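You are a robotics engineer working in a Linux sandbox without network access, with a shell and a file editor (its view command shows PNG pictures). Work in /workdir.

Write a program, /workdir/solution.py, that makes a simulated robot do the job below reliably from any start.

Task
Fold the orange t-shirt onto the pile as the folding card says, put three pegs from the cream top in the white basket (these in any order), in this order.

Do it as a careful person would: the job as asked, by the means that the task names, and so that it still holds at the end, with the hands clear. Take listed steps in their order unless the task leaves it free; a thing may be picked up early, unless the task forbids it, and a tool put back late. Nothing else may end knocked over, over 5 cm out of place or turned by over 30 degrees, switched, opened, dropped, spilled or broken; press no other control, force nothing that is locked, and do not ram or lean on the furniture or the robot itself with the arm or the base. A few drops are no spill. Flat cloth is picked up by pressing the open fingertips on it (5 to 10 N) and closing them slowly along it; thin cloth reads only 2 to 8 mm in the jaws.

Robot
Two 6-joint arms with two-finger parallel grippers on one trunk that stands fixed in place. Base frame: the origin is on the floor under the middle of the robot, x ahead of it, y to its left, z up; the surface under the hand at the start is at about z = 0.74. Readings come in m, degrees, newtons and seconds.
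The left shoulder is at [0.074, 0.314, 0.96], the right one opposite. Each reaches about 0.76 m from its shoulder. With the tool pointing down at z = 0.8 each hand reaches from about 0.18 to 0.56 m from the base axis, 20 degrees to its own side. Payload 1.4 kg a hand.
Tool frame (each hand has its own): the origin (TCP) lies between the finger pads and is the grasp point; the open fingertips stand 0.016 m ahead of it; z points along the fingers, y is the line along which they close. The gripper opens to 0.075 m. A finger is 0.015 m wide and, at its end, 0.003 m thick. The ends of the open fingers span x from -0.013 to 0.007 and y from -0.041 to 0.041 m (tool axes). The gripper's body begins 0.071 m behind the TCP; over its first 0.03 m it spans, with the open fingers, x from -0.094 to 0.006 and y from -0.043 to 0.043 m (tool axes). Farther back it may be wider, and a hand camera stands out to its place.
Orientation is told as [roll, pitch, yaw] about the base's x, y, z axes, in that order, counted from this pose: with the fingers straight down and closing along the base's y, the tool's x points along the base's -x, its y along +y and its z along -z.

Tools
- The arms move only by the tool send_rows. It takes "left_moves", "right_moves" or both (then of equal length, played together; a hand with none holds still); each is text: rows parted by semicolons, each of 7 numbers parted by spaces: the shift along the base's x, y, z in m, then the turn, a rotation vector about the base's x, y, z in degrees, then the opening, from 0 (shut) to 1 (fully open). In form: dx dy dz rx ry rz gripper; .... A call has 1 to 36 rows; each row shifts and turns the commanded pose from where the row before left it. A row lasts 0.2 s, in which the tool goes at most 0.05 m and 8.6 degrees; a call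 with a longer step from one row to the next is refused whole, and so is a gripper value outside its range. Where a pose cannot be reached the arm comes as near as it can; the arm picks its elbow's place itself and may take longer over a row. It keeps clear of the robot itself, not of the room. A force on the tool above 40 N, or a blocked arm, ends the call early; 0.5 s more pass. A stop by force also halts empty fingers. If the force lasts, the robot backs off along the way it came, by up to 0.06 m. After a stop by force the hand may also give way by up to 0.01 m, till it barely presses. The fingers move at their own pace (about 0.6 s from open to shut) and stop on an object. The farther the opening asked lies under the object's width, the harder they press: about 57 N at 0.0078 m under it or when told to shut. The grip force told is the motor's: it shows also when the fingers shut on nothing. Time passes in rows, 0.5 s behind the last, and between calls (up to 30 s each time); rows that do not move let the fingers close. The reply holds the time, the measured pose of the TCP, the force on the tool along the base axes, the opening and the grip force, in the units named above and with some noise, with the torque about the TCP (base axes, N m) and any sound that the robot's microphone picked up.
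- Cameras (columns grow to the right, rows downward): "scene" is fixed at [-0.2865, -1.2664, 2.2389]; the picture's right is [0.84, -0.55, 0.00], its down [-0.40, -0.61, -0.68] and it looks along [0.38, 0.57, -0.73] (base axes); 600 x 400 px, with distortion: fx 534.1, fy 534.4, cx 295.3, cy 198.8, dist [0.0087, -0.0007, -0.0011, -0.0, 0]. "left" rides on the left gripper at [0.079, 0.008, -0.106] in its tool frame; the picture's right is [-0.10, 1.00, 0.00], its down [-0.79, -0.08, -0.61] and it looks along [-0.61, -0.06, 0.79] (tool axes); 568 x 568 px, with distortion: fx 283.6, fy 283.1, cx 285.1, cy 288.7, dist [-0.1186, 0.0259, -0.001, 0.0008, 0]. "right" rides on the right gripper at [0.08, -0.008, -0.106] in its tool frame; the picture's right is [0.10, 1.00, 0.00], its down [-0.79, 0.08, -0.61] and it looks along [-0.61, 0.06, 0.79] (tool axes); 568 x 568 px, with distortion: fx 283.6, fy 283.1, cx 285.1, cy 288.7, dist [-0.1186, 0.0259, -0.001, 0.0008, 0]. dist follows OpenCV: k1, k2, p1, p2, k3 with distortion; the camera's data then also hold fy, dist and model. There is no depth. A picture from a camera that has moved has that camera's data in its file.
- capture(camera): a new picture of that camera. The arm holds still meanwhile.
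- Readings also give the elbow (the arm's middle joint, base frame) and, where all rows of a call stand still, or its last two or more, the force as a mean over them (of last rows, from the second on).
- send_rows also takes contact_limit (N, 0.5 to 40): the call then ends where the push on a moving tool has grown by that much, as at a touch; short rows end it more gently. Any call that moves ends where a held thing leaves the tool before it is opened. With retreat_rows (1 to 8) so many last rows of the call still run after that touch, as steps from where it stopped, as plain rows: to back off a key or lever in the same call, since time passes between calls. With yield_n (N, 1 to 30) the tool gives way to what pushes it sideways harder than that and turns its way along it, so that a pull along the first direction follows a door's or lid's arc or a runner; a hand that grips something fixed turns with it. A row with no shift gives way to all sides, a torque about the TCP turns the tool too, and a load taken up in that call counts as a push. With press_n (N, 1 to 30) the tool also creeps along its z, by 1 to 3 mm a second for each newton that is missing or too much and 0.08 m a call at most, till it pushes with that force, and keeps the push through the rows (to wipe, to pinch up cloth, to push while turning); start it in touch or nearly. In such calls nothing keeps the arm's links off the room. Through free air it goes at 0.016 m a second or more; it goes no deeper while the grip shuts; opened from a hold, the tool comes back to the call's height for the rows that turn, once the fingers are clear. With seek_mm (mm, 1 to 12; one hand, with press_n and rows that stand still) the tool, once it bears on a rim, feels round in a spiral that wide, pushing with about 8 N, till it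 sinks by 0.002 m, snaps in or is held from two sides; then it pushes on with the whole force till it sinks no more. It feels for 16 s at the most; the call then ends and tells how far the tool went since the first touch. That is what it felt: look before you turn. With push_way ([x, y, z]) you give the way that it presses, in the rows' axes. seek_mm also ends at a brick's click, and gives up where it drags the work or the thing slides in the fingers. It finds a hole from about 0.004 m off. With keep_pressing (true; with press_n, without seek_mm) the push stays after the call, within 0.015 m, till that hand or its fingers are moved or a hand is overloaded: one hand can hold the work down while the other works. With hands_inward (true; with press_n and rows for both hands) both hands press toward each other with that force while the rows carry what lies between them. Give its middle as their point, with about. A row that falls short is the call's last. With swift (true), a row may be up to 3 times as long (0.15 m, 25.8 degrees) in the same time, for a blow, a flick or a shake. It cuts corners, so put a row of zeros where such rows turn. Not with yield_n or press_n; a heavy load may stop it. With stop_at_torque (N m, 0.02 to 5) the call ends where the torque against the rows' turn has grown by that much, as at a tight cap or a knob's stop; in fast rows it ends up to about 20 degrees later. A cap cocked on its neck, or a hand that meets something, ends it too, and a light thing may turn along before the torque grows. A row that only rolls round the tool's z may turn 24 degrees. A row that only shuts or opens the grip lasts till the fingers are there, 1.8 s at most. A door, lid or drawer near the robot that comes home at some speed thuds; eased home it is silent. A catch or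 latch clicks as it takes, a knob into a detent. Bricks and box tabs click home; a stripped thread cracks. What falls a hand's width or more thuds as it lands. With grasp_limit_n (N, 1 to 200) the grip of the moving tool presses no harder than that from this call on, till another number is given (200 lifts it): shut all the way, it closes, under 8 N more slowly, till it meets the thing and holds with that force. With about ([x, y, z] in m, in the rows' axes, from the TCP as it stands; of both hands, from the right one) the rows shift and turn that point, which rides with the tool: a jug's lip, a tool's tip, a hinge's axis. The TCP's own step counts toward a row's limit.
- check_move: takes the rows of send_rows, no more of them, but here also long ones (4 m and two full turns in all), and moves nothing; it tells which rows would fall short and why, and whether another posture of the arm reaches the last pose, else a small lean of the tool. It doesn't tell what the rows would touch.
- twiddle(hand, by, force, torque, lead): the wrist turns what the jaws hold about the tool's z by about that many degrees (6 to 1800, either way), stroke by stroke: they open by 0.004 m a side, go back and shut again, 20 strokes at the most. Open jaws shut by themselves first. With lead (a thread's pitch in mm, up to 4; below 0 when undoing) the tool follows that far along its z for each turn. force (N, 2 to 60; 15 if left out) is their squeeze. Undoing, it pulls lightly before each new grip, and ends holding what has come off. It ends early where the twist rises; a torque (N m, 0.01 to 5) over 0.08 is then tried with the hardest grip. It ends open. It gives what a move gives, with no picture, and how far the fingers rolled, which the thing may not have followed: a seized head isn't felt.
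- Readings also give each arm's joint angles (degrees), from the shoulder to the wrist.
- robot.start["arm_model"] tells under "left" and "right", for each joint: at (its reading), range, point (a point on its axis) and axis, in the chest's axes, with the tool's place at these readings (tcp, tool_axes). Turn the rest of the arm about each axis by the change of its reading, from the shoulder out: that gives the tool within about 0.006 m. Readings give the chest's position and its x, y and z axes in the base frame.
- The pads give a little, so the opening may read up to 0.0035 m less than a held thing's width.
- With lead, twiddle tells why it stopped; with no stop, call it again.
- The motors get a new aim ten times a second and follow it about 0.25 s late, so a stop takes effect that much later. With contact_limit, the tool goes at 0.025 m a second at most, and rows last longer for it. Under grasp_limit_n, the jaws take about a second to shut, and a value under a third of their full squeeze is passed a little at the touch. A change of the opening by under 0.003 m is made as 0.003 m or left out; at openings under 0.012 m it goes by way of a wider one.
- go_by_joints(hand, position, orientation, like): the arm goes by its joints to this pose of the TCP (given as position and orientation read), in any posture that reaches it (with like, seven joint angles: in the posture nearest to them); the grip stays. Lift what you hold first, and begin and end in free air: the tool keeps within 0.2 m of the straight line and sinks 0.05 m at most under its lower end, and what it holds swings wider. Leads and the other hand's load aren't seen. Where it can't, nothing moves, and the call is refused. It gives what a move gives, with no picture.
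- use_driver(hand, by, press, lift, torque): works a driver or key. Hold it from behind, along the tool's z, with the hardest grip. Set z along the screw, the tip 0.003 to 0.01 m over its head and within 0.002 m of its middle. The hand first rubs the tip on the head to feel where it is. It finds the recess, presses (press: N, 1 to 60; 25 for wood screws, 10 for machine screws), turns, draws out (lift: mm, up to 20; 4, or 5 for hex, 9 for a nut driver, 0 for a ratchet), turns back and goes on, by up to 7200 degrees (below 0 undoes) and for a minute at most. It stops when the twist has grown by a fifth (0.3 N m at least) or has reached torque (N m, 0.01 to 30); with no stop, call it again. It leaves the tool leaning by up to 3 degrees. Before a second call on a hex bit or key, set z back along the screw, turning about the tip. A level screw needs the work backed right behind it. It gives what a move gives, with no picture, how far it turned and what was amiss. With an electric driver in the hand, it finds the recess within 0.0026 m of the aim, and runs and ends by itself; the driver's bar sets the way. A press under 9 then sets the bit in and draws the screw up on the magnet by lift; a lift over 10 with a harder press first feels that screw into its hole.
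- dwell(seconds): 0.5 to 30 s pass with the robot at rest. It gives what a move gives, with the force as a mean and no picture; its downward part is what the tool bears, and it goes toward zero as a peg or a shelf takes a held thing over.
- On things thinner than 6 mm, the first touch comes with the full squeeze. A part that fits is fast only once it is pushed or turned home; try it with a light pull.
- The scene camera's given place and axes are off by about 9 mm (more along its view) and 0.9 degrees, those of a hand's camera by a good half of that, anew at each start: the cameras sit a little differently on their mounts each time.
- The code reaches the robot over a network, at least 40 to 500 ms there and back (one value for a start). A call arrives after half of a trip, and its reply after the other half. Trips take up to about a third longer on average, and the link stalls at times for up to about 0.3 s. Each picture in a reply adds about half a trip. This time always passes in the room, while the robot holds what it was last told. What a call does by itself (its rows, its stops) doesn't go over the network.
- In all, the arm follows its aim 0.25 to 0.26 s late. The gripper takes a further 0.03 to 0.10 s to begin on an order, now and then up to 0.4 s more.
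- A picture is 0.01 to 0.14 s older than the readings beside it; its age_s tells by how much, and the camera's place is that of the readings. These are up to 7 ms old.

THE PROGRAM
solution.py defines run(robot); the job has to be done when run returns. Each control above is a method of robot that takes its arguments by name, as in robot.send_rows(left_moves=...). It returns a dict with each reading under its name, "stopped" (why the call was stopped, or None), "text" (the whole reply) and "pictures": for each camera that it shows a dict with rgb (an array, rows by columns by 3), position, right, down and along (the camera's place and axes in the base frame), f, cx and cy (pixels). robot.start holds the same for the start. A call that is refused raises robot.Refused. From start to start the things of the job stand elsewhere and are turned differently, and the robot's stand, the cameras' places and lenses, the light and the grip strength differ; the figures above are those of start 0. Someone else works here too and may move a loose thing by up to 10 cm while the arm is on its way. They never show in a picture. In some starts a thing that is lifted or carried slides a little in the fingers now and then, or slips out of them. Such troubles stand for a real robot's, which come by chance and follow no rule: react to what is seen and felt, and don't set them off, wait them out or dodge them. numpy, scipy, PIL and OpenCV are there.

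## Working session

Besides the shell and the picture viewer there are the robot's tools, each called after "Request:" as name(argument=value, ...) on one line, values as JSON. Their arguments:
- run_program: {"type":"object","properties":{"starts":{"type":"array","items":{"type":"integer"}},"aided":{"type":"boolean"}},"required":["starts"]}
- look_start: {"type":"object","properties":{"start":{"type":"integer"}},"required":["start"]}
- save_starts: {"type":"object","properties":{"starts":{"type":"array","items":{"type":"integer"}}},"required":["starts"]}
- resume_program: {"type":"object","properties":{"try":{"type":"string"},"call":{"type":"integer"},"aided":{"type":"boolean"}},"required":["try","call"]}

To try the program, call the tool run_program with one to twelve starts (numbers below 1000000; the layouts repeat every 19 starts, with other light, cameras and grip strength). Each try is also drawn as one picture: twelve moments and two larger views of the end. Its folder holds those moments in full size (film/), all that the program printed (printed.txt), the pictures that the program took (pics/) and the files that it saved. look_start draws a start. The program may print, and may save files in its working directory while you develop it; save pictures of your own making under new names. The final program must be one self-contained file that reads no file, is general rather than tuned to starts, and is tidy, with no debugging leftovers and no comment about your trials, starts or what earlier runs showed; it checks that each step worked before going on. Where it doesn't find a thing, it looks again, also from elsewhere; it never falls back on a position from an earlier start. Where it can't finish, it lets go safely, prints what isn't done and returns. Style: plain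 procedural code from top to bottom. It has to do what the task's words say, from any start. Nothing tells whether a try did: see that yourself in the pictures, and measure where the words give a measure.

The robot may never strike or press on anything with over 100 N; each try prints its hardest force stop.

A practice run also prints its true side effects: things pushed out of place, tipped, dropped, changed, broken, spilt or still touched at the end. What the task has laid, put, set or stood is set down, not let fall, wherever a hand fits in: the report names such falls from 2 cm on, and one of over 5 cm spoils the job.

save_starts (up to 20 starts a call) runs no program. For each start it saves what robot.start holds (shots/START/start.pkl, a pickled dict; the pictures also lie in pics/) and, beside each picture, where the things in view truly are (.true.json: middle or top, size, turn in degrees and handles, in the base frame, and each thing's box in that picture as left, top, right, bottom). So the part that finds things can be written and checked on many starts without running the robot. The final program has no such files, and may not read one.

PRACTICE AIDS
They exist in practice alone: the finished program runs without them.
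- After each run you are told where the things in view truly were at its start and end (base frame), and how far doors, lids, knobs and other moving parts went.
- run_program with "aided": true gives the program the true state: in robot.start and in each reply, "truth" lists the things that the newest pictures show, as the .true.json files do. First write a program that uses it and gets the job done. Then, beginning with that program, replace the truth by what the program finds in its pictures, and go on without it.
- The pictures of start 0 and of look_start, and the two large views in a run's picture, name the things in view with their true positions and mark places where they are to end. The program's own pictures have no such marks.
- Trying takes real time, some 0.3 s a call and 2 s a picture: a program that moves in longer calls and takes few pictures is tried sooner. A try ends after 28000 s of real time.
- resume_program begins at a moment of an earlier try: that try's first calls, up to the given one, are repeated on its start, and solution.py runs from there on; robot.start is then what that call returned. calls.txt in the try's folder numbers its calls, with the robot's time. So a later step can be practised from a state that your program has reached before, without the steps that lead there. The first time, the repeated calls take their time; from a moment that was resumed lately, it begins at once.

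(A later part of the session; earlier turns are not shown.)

View /workdir/v/a.png

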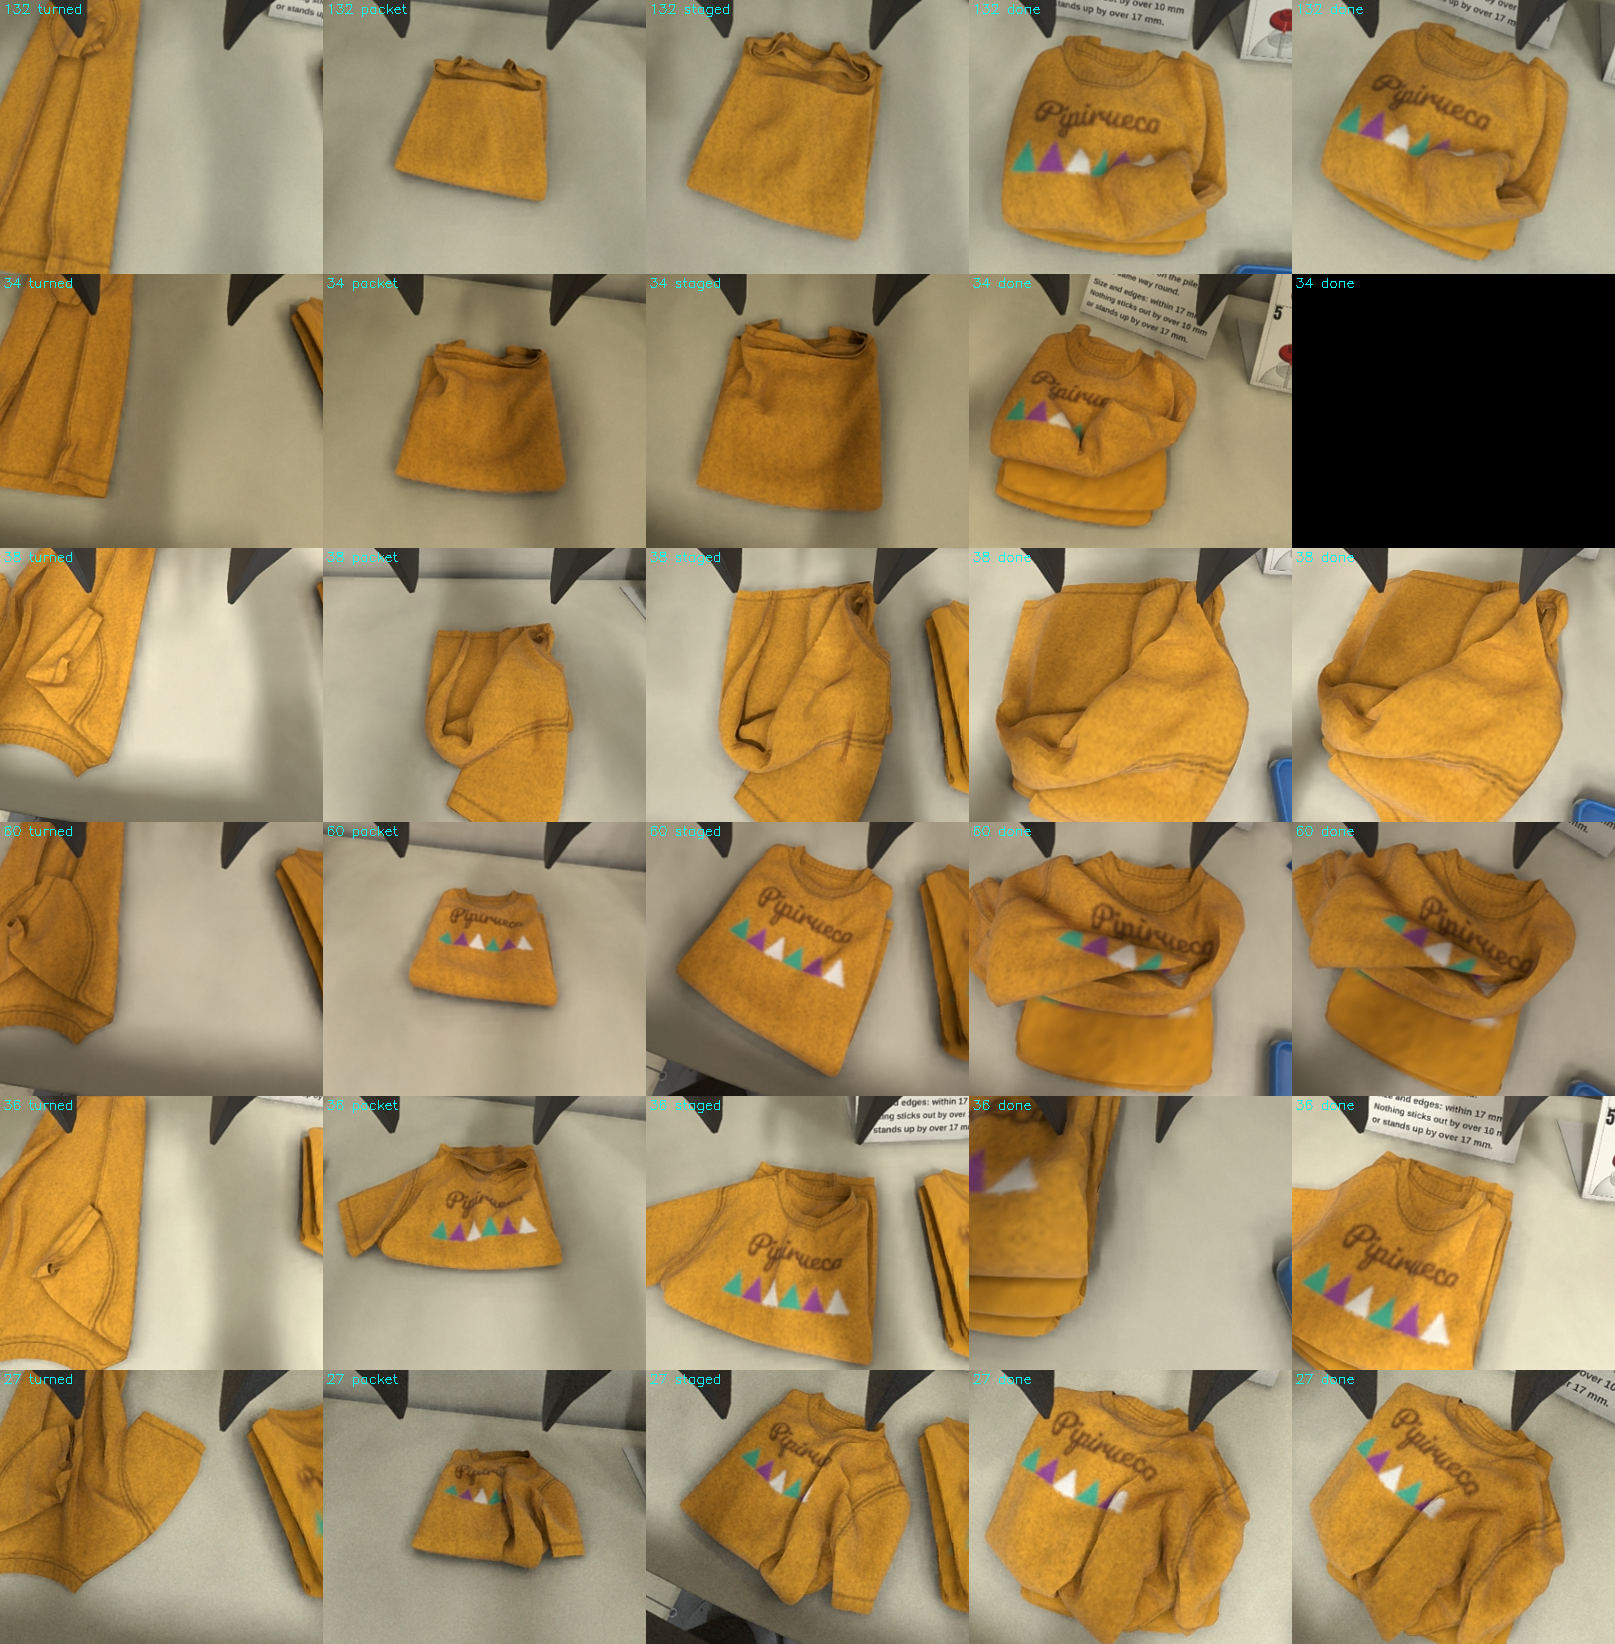

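```bash
cd /workdir && ls && wc -l *.py
```

```text
D.pkl
clear.py
cloth.py
core.py
crop.py
dev.py
e1.py
e10.py
e11.py
e12.py
e13.py
e2.py
e3.py
e4.py
e5.py
e6.py
e7.py
e8.py
e9.py
fit1.py
fit2.py
fit3.py
fit4.py
fit5.py
fold.py
half.py
hm.py
kin.py
lay.py
lib0.py
meas.py
mock.py
mont.py
obs.py
pics
row.py
runs
sheet.py
shots
solution.py
start0
stiff.py
t1.py
t2.py
t3.py
t4.py
t5.py
top.py
tow.py
tr.py
v
views.pkl
viz.py
xfer.py
    16 clear.py
   191 cloth.py
   466 core.py
    15 crop.py
    58 dev.py
    17 e1.py
    38 e10.py
    27 e11.py
    20 e12.py
    39 e13.py
    18 e2.py
    11 e3.py
    41 e4.py
    41 e5.py
   116 e6.py
   108 e7.py
    27 e8.py
   125 e9.py
    53 fit1.py
    35 fit2.py
    17 fit3.py
    33 fit4.py
    52 fit5.py
   150 fold.py
    85 half.py
    41 hm.py
    32 kin.py
    35 lay.py
    50 lib0.py
    32 meas.py
    49 mock.py
    13 mont.py
    14 obs.py
    14 row.py
    28 sheet.py
  1069 solution.py
    22 stiff.py
    28 t1.py
    10 t2.py
    15 t3.py
    14 t4.py
    34 t5.py
    16 top.py
    42 tow.py
    10 tr.py
    56 viz.py
    80 xfer.py
  3503 total
```

```bash
cd /workdir && cat core.py
```

```text
import cv2
import numpy as np
from scipy.spatial.transform import Rotation

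HANDS = ("left", "right")
SIDE = {"left": 1.0, "right": -1.0}
TABLE = 0.74
CLOTH = TABLE + 0.002
TIP = 0.016
FULL_OPEN = 0.075
DOWN = np.diag([-1.0, 1.0, -1.0])
UP = np.array([0.0, 0.0, 1.0])
JOINTS = [0, 1, 3, 4, 5, 6]
WRIST_SAG = 0.021
SQUARE_ARM = np.radians([0, 0, 90, 90, 90, 0])

# Four corners of the gripper's body and its camera, in the tool's axes, and where each meets the robot's platform.
HAND_CORNERS = np.array([[0, 0.055, -0.071], [0, -0.055, -0.071], [-0.094, 0.055, -0.071], [-0.094, -0.055, -0.071],
                         [0.079, 0, -0.106]])
PLATFORM_FRONT = np.array([0.172, 0.172, 0.172, 0.172, 0.192])
PLATFORM_TOP = np.array([0.93, 0.93, 0.93, 0.93, 0.885])

# Half the outline of the flat t-shirt: u from the hem to the collar, v from its middle line.
HALF_OUTLINE = np.array([[0.0, 0.1665], [0.261, 0.1651], [0.2446, 0.2013], [0.3407, 0.2561], [0.3974, 0.1521],
                         [0.4312, 0.066], [0.4423, 0.0527], [0.4308, 0.032], [0.4266, 0.0]])
OUTLINE = np.vstack([HALF_OUTLINE, (HALF_OUTLINE * [1, -1])[-2::-1]])


class Trouble(Exception):
    """A step could not be done."""


# ---------------------------------------------------------------- geometry

def turn(vector):
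    return cv2.Rodrigues(np.asarray(vector, float))[0]


def turn_vector(matrix):
    return Rotation.from_matrix(matrix).as_rotvec()


def unit(vector):
    return np.asarray(vector, float) / max(np.linalg.norm(vector), 1e-9)


def heading(angle):
    return np.array([np.cos(angle), np.sin(angle)])


def bearing(vector):
    return np.arctan2(vector[1], vector[0])


def wrap(angle, period=2 * np.pi):
    return (angle + period / 2) % period - period / 2


def at(xy, z):
    return np.array([xy[0], xy[1], z])


def to_world(frame, points):
    """frame is (x, y, angle) on the table."""
    c, s = heading(frame[2])
    return np.asarray(points, float) @ np.array([[c, s], [-s, c]]) + frame[:2]


def to_frame(frame, points):
    c, s = heading(frame[2])
    return (np.asarray(points, float)[..., :2] - frame[:2]) @ np.array([[c, -s], [s, c]])


def tool_axes(yaw, lean=0.0, roll=0.0):
    """Fingers down, turned by yaw, their tips swung ahead by lean and to the left by roll."""
    return turn([0, 0, yaw]) @ turn([roll, 0, 0]) @ turn([0, -lean, 0]) @ DOWN


# ---------------------------------------------------------------- the arms

def forward(arm, q):
    """TCP, tool axes, and the joints' points and axes at the joint angles q."""
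    axes, shift, points, directions = np.eye(3), np.zeros(3), [], []
    for point, axis, angle in zip(arm["points"], arm["axes"], q - arm["at"]):
        points.append(axes @ point + shift)
        directions.append(axes @ axis)
        axes = axes @ turn(axis * angle)
        shift = points[-1] - axes @ point
    return axes @ arm["tcp"] + shift, axes @ arm["tool"], np.array(points), np.array(directions)


def true_forward(arm, q):
    """As forward, from the joints' readings, with the calibrated offsets, the wrist's sag and the arm's true stand."""
    q = q + arm["offsets"]
    q[3] -= WRIST_SAG * np.sin(np.sum((q - SQUARE_ARM)[1:4]))
    tcp, tool, points, directions = forward(arm, q)
    tilt, foot = turn(arm["stand"][:3]), arm["points"][0]
    shift = foot - tilt @ foot + arm["stand"][3:]
    return tilt @ tcp + shift, tilt @ tool, points @ tilt.T + shift, directions @ tilt.T


def inverse(arm, tip, axes):
    """Joint readings that truly put the fingertips there, and how much room they leave (below 0: out of reach)."""
    tcp, tool, points, directions = arm["square"]
    untilt = turn(-arm["stand"][:3])
    tip, axes = points[0] + untilt @ (tip - arm["stand"][3:] - points[0]), untilt @ axes
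    wrist0 = at(points[5], points[4][2])
    wrist = tip - TIP * axes[:, 2] - axes @ tool.T @ (tcp - wrist0)
    swing = bearing(wrist - points[0])
    m = turn([0, 0, -swing]) @ axes @ tool.T
    pitch, side, roll = np.arctan2(m[0, 2], m[2, 2]), -np.arcsin(np.clip(m[1, 2], -1, 1)), np.arctan2(m[1, 0], m[1, 1])
    link = points[3][2] - wrist0[2]
    out = np.linalg.norm((wrist - points[0])[:2]) + link * np.sin(pitch) - (points[1][0] - points[0][0])
    rise = wrist[2] + link * np.cos(pitch) - points[1][2]
    upper, fore = points[2] - points[1], points[3] - points[2]
    a, b, span = np.linalg.norm(upper), np.linalg.norm(fore), np.hypot(out, rise)
    bend = np.arccos(np.clip((span ** 2 - a * a - b * b) / (2 * a * b), -1, 1))
    shoulder = np.arctan2(out, rise) - np.arctan2(b * np.sin(bend), a + b * np.cos(bend))
    elbow = bend - np.arctan2(fore[0], fore[2])
    change = np.array([swing * directions[0][2], shoulder, elbow, pitch + WRIST_SAG * np.sin(pitch) - shoulder - elbow,
                       side * directions[4][0], roll * directions[5][2]])
    q = SQUARE_ARM + change - arm["offsets"]
    room = min(np.min(q - arm["range"][:, 0]), np.min(arm["range"][:, 1] - q), 5 * (a + b - span))
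    return q, room


def make_arm(start, hand):
    model, chest = start["arm_model"][hand], np.array(start["chest position"])
    arm = {"at": np.radians(model["at"])[JOINTS], "range": np.radians(model["range"])[JOINTS],
           "points": np.array(model["point"])[JOINTS] + chest,
           "axes": np.array([unit(model["axis"][j]) for j in JOINTS]), "tcp": np.array(model["tcp"]) + chest,
           "tool": Rotation.from_matrix(np.array(model["tool_axes"]).T).as_matrix(),
           "offsets": np.zeros(6), "mount": np.zeros(6), "stand": np.zeros(6),
           "grip": min(1.0, start[hand + "_width"] / FULL_OPEN)}
    arm["square"] = forward(arm, SQUARE_ARM)
    arm["base"] = arm["points"][0][:2]
    arm["command"] = read_pose(start, hand)
    return arm


def read_pose(reply, hand):
    axes = Rotation.from_euler("xyz", reply[hand + "_orientation"], degrees=True).as_matrix() @ DOWN
    return np.array(reply[hand + "_position"]), axes


def read_joints(reply, hand):
    return np.radians(reply[hand + "_joint angles"])[JOINTS]


def true_pose(job, hand):
    """Where the fingertips and the tool's axes truly are."""
    tcp, axes = true_forward(job[hand], read_joints(job["reply"], hand))[:2]
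    return tcp + TIP * axes[:, 2], axes


def body_gap(job, hand, tip, axes):
    """How far the gripper and its camera stay in front of the robot's own platform."""
    tcp, tool = command_for(job[hand], tip, axes)
    points = tcp + HAND_CORNERS @ tool.T
    return np.min(np.maximum(points[:, 0] - PLATFORM_FRONT, points[:, 2] - PLATFORM_TOP))


def reaches(job, hand, tip, axes, margin=0.04):
    return inverse(job[hand], tip, axes)[1] > margin and body_gap(job, hand, tip, axes) > 0


def command_for(arm, tip, axes):
    return forward(arm, inverse(arm, tip, axes)[0])[:2]


def row_text(rows):
    return "; ".join(" ".join(f"{value:.5f}" for value in row) for row in rows)


def play(job, paths, **options):
    """Sends, for each hand, one row for each (fingertips, axes, opening) of its path; long steps are split."""
    commands = {hand: [job[hand]["command"] + (job[hand]["grip"],)]
                + [command_for(job[hand], tip, axes) + (grip,) for tip, axes, grip in path]
                for hand, path in paths.items()}
    rows = {hand: [] for hand in paths}
    for i in range(len(next(iter(paths.values())))):
        steps = {hand: np.r_[c[i + 1][0] - c[i][0], np.degrees(turn_vector(c[i + 1][1] @ c[i][1].T))]
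                 for hand, c in commands.items()}
        parts = int(max(max(np.linalg.norm(s[:3]) / 0.049, np.linalg.norm(s[3:]) / 8.5) for s in steps.values())) + 1
        for hand, step in steps.items():
            grips = np.linspace(commands[hand][i][2], commands[hand][i + 1][2], parts + 1)[1:]
            rows[hand] += [np.r_[step / parts, np.clip(grip, 0, 1)] for grip in grips]
    whole = True
    for first in range(0, len(next(iter(rows.values()))), 36):
        reply = job["robot"].send_rows(**{hand + "_moves": row_text(rows[hand][first:first + 36]) for hand in rows},
                                       **options)
        job["reply"] = reply
        whole = not reply["stopped"] and "approached as far" not in reply["text"]
        if not whole:
            break
    for hand, path in paths.items():
        arm = job[hand]
        arm["command"], arm["grip"], arm["goal"] = commands[hand][-1][:2], path[-1][2], path[-1][:2]
        if not whole:
            arm["command"], arm["goal"] = read_pose(reply, hand), true_pose(job, hand)
    return whole


def between(first, second, share):
    return (first[0] + share * (second[0] - first[0]),
            turn(share * turn_vector(second[1] @ first[1].T)) @ first[1], first[2] + share * (second[2] - first[2]))


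def lay_out(job, legs):
    """legs is a list of (speed in m a row, {hand: (fingertips, axes, opening)}); None keeps what was before."""
    hands = [hand for hand in HANDS if any(hand in goals for _, goals in legs)]
    now = {hand: job[hand]["goal"] + (job[hand]["grip"],) for hand in hands}
    paths = {hand: [] for hand in hands}
    for speed, goals in legs:
        then = {hand: tuple(old if new is None else new for old, new in zip(now[hand], goals.get(hand, now[hand])))
                for hand in hands}
        count = 1 + int(max(max(np.linalg.norm(then[hand][0] - now[hand][0]) / speed,
                                np.linalg.norm(turn_vector(then[hand][1] @ now[hand][1].T)) / 0.14) for hand in hands))
        for hand in hands:
            paths[hand] += [between(now[hand], then[hand], (i + 1) / count) for i in range(count)]
        now = then
    return paths


def move(job, *legs, **options):
    return play(job, lay_out(job, legs), **options)


# ---------------------------------------------------------------- the cameras

def as_view(job, name, picture):
    view = dict(picture, name=name)
    view["given"] = (np.array(picture["position"], float),
                     Rotation.from_matrix(np.array([picture["right"], picture["down"], picture["along"]]).T).as_matrix())
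    if name in HANDS:
        tcp, axes = read_pose(job["reply"], name)
        view["q"] = read_joints(job["reply"], name)
        view["on_tool"] = (axes.T @ (view["given"][0] - tcp), axes.T @ view["given"][1])
    view["wobble"] = np.zeros(3)
    place_camera(job, view)
    return view


def place_camera(job, view):
    """Sets the view's true place and axes from the calibration."""
    if view["name"] in HANDS:
        arm = job[view["name"]]
        tcp, tool, points, directions = true_forward(arm, view["q"])
        view["place"] = tcp + tool @ (view["on_tool"][0] + arm["mount"][3:])
        view["axes"] = turn(view["wobble"]) @ tool @ turn(arm["mount"][:3]) @ view["on_tool"][1]
        view["chain"] = (tool, points, directions)
    else:
        view["place"] = view["given"][0] + job["scene_mount"][3:]
        view["axes"] = turn(job["scene_mount"][:3]) @ view["given"][1]


def look(job, name):
    return as_view(job, name, job["robot"].capture(camera=name)["pictures"][name])


def project(view, points):
    local = (np.asarray(points, float) - view["place"]) @ view["axes"]
    depth = np.maximum(local[..., 2], 1e-3)
    x, y = local[..., 0] / depth, local[..., 1] / depth
    k1, k2, p1, p2, k3 = view.get("dist", np.zeros(5))
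    r2 = np.minimum(x * x + y * y, 4.0)
    radial = 1 + r2 * (k1 + r2 * (k2 + r2 * k3))
    pixels = np.stack([view["f"] * (x * radial + 2 * p1 * x * y + p2 * (r2 + 2 * x * x)) + view["cx"],
                       view.get("fy", view["f"]) * (y * radial + p1 * (r2 + 2 * y * y) + 2 * p2 * x * y) + view["cy"]], -1)
    pixels[(local[..., 2] < 0.01) | (r2 >= 4.0)] = -1000
    return pixels


def sight_lines(view, pixels):
    """Directions of these pixels in the camera's own axes."""
    matrix = np.array([[view["f"], 0, view["cx"]], [0, view.get("fy", view["f"]), view["cy"]], [0, 0, 1]])
    flat = cv2.undistortPointsIter(np.asarray(pixels, float).reshape(-1, 1, 2), matrix,
                                   np.array(view.get("dist", np.zeros(5)), float), None, None, (3, 20, 1e-6))[:, 0]
    return np.c_[flat, np.ones(len(flat))]


def on_level(view, lines, z):
    rays = lines @ view["axes"].T
    return view["place"] + rays * ((z - view["place"][2]) / np.minimum(rays[:, 2], -0.02))[:, None]


def grid(frame, u_range, v_range, cell):
    u, v = np.meshgrid(np.arange(*u_range, cell), np.arange(*v_range, cell), indexing="ij")
    return to_world(frame, np.stack([u, v], -1))


def sample(view, image, points, z):
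    """What the image shows at these table points, taken to lie at the height z; 0 outside the picture."""
    pixels = project(view, np.dstack([points, np.full(points.shape[:2], z)])).astype(np.float32)
    return cv2.remap(image, pixels[..., 0], pixels[..., 1], cv2.INTER_LINEAR)


def smooth(view):
    if "smooth" not in view:
        view["smooth"] = cv2.GaussianBlur(view["rgb"].astype(np.float32), (0, 0), 0.7)
    return view["smooth"]


def orange_mask(view):
    r, g, b = np.moveaxis(smooth(view), -1, 0)
    mask = (r - b > 0.40 * (r + b + 12)) & (g > 0.45 * r) & (g < 0.95 * r) & (r > 45)
    return cv2.morphologyEx(mask.astype(np.uint8), cv2.MORPH_OPEN, np.ones((3, 3), np.uint8))


def bare_mask(view):
    """Light, nearly grey pixels: the table top and the like, but not the robot's dark parts."""
    r, g, b = np.moveaxis(smooth(view), -1, 0)
    return ((np.abs(r - b) < 0.3 * (r + b)) & (g > 0.55 * np.percentile(g[::4, ::4], 85))).astype(np.uint8)


def orange_edges(view, step=3):
    """Sight lines to the places where orange cloth borders on the light table, and to points just outside them."""
    mask, image = orange_mask(view), smooth(view)
    contours = [c[::step, 0] for c in cv2.findContours(mask, cv2.RETR_LIST, cv2.CHAIN_APPROX_NONE)[0] if len(c) > 40]
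    pixels = np.vstack(contours + [np.zeros((0, 2), int)])
    pixels = pixels[np.all((pixels > 6) & (pixels < np.array(mask.shape[::-1]) - 7), axis=1)]
    if len(pixels) == 0:
        return np.zeros((0, 3)), np.zeros((0, 3))
    soft = cv2.GaussianBlur(mask.astype(np.float32), (0, 0), 1.5)
    outward = -np.stack([cv2.Sobel(soft, cv2.CV_32F, *d)[pixels[:, 1], pixels[:, 0]] for d in ((1, 0), (0, 1))], 1)
    outward /= np.linalg.norm(outward, axis=1)[:, None] + 1e-9
    across = (pixels[:, None] + outward[:, None] * np.arange(-4, 5.1, 0.5)[None, :, None]).astype(np.float32)
    profile = cv2.remap(image, across[..., 0], across[..., 1], cv2.INTER_LINEAR)
    inside, outside = profile[:, :2].mean(1), profile[:, -2:].mean(1)
    clear = (outside[:, 1] > 0.75 * inside[:, 1]) & (outside[:, 2] > inside[:, 2] + 25)
    blue = (profile[..., 2] - inside[:, 2:]) / np.maximum(outside[:, 2:] - inside[:, 2:], 1)
    edge = pixels + outward * (0.5 * np.clip(1 - blue, 0, 1).sum(1) - 4.25)[:, None]
    along = outward[:, ::-1] * [1, -1]
    return sight_lines(view, edge)[clear], sight_lines(view, edge + along)[clear]


def edges_on_table(view, z=CLOTH):
    """The cloth's edge as points at the height z, with their outward normals."""
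    if "edges" not in view:
        view["edges"] = orange_edges(view)
    points, beside = (on_level(view, lines, z) for lines in view["edges"])
    along = (beside - points)[:, :2]
    return points, along[:, ::-1] * [1, -1] / (np.linalg.norm(along, axis=1)[:, None] + 1e-9)


def match_outline(frame, outline, points, normals, used=None):
    """For each edge point: its distance outside the nearest side that faces its way, that side's normal, and the gap."""
    corners = to_world(frame, outline)
    sides = np.roll(corners, -1, 0) - corners
    lengths = np.linalg.norm(sides, axis=1)
    facing = sides[:, ::-1] * [-1, 1] / lengths[:, None]
    offset = points[:, None, :2] - corners
    share = np.clip((offset * sides).sum(-1) / lengths ** 2, 0, 1)
    gap = np.linalg.norm(offset - share[..., None] * sides, axis=-1) + (normals @ facing.T < 0.75)
    if used is not None:
        gap[:, ~used] += 1
    side, each = gap.argmin(1), np.arange(len(points))
    return (offset[each, side] * facing[side]).sum(1), facing[side], gap[each, side]


def find_shirt(views):
    """The flat shirt's frame, roughly, and the share of it that was seen."""
    cell, origin = 0.008, np.array([-0.1, -1.1, 0.0])
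    points = grid(origin, (0, 1.3), (0, 2.1), cell)
    votes = sum(sample(view, orange_mask(view).astype(np.float32) - bare_mask(view), points, CLOTH) for view in views)
    votes = np.clip(votes, -1, 1)
    middle, best = np.array([0.23, 0.0]), (-np.inf, None)
    for angle in np.radians(np.arange(0, 360, 5)):
        shape = np.zeros((85, 85), np.float32)
        corners = to_world(np.array([0, 0, angle]), OUTLINE - middle) / cell + 42
        cv2.fillPoly(shape, [np.round(corners[:, ::-1]).astype(np.int32)], 1.0)
        rim = cv2.dilate(shape, np.ones((7, 7), np.uint8)) - shape
        score = cv2.matchTemplate(votes, shape - rim, cv2.TM_CCORR) / (shape.sum() + rim.sum())
        i, j = np.unravel_index(score.argmax(), score.shape)
        if score[i, j] > best[0]:
            centre = origin[:2] + (np.array([i, j]) + 42) * cell
            best = (score[i, j], np.r_[centre - middle[0] * heading(angle), angle])
    return best[1], best[0]


def calibrate(job, views, shirt, touches=()):
    """Fits the shirt's frame, the joints' offsets and the cameras' mounts so that all views show the shirt's outline,
    and so that the fingertips lie on it at the touches (hand, joint readings).

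    Returns the frame and, for each view, how many edge points agree with it.
    """
    arm_spread = np.r_[np.radians([0.8, 1.2, 1.6, 2.8, 2.3, 1.8]), [0.006] * 3, [0.003] * 3,
                       0.009, 0.007, 0.0001, 0.006, 0.005, 0.004]
    spread = np.r_[0.05, 0.05, 0.1, [0.016] * 3, [0.012] * 3, arm_spread, arm_spread, [0.003] * 3 * len(views)]
    first = {"left": 9, "right": 27}
    x = np.concatenate([np.zeros(3), job["scene_mount"]] + [job[hand][key] for hand in HANDS for key in ("offsets", "mount", "stand")]
                       + [view["wobble"] for view in views])
    for scale in (40, 40, 30, 30, 20, 20, 14, 10, 7, 5, 3.5, 2.5, 2, 1.5, 1.5):
        normal, pull, agreeing = np.diag(spread ** -2.0), -x / spread ** 2, []
        frame = shirt + x[:3]
        for k, view in enumerate(views):
            place_camera(job, view)
            points, normals = edges_on_table(view)
            error, facing, gap = match_outline(frame, OUTLINE, points, normals)
            rays = points - view["place"]
            distance = np.linalg.norm(rays, axis=1)
            pixel = distance ** 2 / -rays[:, 2] / view["f"]
            push = np.c_[facing, -(facing * rays[:, :2]).sum(1) / rays[:, 2]]
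            slope = np.zeros((len(points), len(x)))
            lever = points[:, :2] - frame[:2]
            slope[:, :3] = -np.c_[facing, lever[:, 0] * facing[:, 1] - lever[:, 1] * facing[:, 0]]
            swing = np.cross(rays, push)
            if view["name"] in HANDS:
                tool, pivots, directions = view["chain"]
                by_joint = (np.cross(points[:, None] - pivots, push[:, None]) * directions).sum(-1)
                i = first[view["name"]]
                slope[:, i:i + 18] = np.c_[by_joint, swing @ tool, push @ tool, np.cross(points - pivots[0], push), push]
                slope[:, 45 + 3 * k:48 + 3 * k] = swing
            else:
                slope[:, 3:9] = np.c_[swing, push]
            near = pixel * (scale if view["name"] in HANDS else max(0.3 * scale, 1.0))
            weight = (distance < 2.5) / (1 + (gap / near) ** 2) ** 2 / (2 * pixel + 1.5 * near) ** 2
            normal += slope.T @ (slope * weight[:, None])
            pull -= slope.T @ (error * weight)
            agreeing.append(int((gap < near).sum()))
        for hand, q in touches:
            tcp, tool, pivots, directions = true_forward(job[hand], q)
            tip, slope = tcp + TIP * tool[:, 2], np.zeros(len(x))
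            slope[first[hand]:first[hand] + 18] = np.r_[np.cross(directions, tip - pivots)[:, 2], np.zeros(6),
                                                        np.cross(tip - pivots[0], UP), UP]
            normal += np.outer(slope, slope) / 0.0005 ** 2
            pull -= slope * (tip[2] - CLOTH) / 0.0005 ** 2
        x += np.linalg.solve(normal, pull)
        job["scene_mount"] = x[3:9].copy()
        for hand, i in first.items():
            job[hand]["offsets"], job[hand]["mount"], job[hand]["stand"] = x[i:i + 18].reshape(3, 6).copy()
        for k, view in enumerate(views):
            view["wobble"] = x[45 + 3 * k:48 + 3 * k].copy()
    for view in views:
        place_camera(job, view)
    for hand in HANDS:
        job[hand]["goal"] = true_pose(job, hand)
    return shirt + x[:3], agreeing


def within_reach(job, hand, tip, axes, most_lean=0.6):
    """The pose leaned away from the arm's base as far as needed, and shifted if that is not enough."""
    outward = at(unit(tip[:2] - job[hand]["base"]), 0)
    for back in (0, 0.01, 0.02, 0.03, 0.045, 0.06, 0.08, 0.11, 0.15, 0.2, 0.3):
        for lean in np.arange(0, most_lean + 1e-6, 0.02):
            place, leaned = tip - back * outward, turn(lean * np.cross(outward, UP)) @ axes
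            if inverse(job[hand], place, leaned)[1] > 0.07:
                while body_gap(job, hand, place, leaned) < 0:
                    place = place + [0.002, 0, 0]
                return place, leaned
    raise Trouble("a place is out of the arm's reach")


def visit(job, poses, grip=1.0):
    """Takes the hands to (fingertips, yaw, lean) and returns their pictures."""
    move(job, (0.045, {hand: within_reach(job, hand, np.array(tip), tool_axes(yaw, lean)) + (grip,)
                       for hand, (tip, yaw, lean) in poses.items()}), (0.045, {}))
    return [look(job, hand) for hand in poses]


def begin(robot):
    job = {"robot": robot, "reply": robot.start, "scene_mount": np.zeros(6)}
    for hand in HANDS:
        job[hand] = make_arm(robot.start, hand)
        job[hand]["goal"] = true_pose(job, hand)
    return job
```

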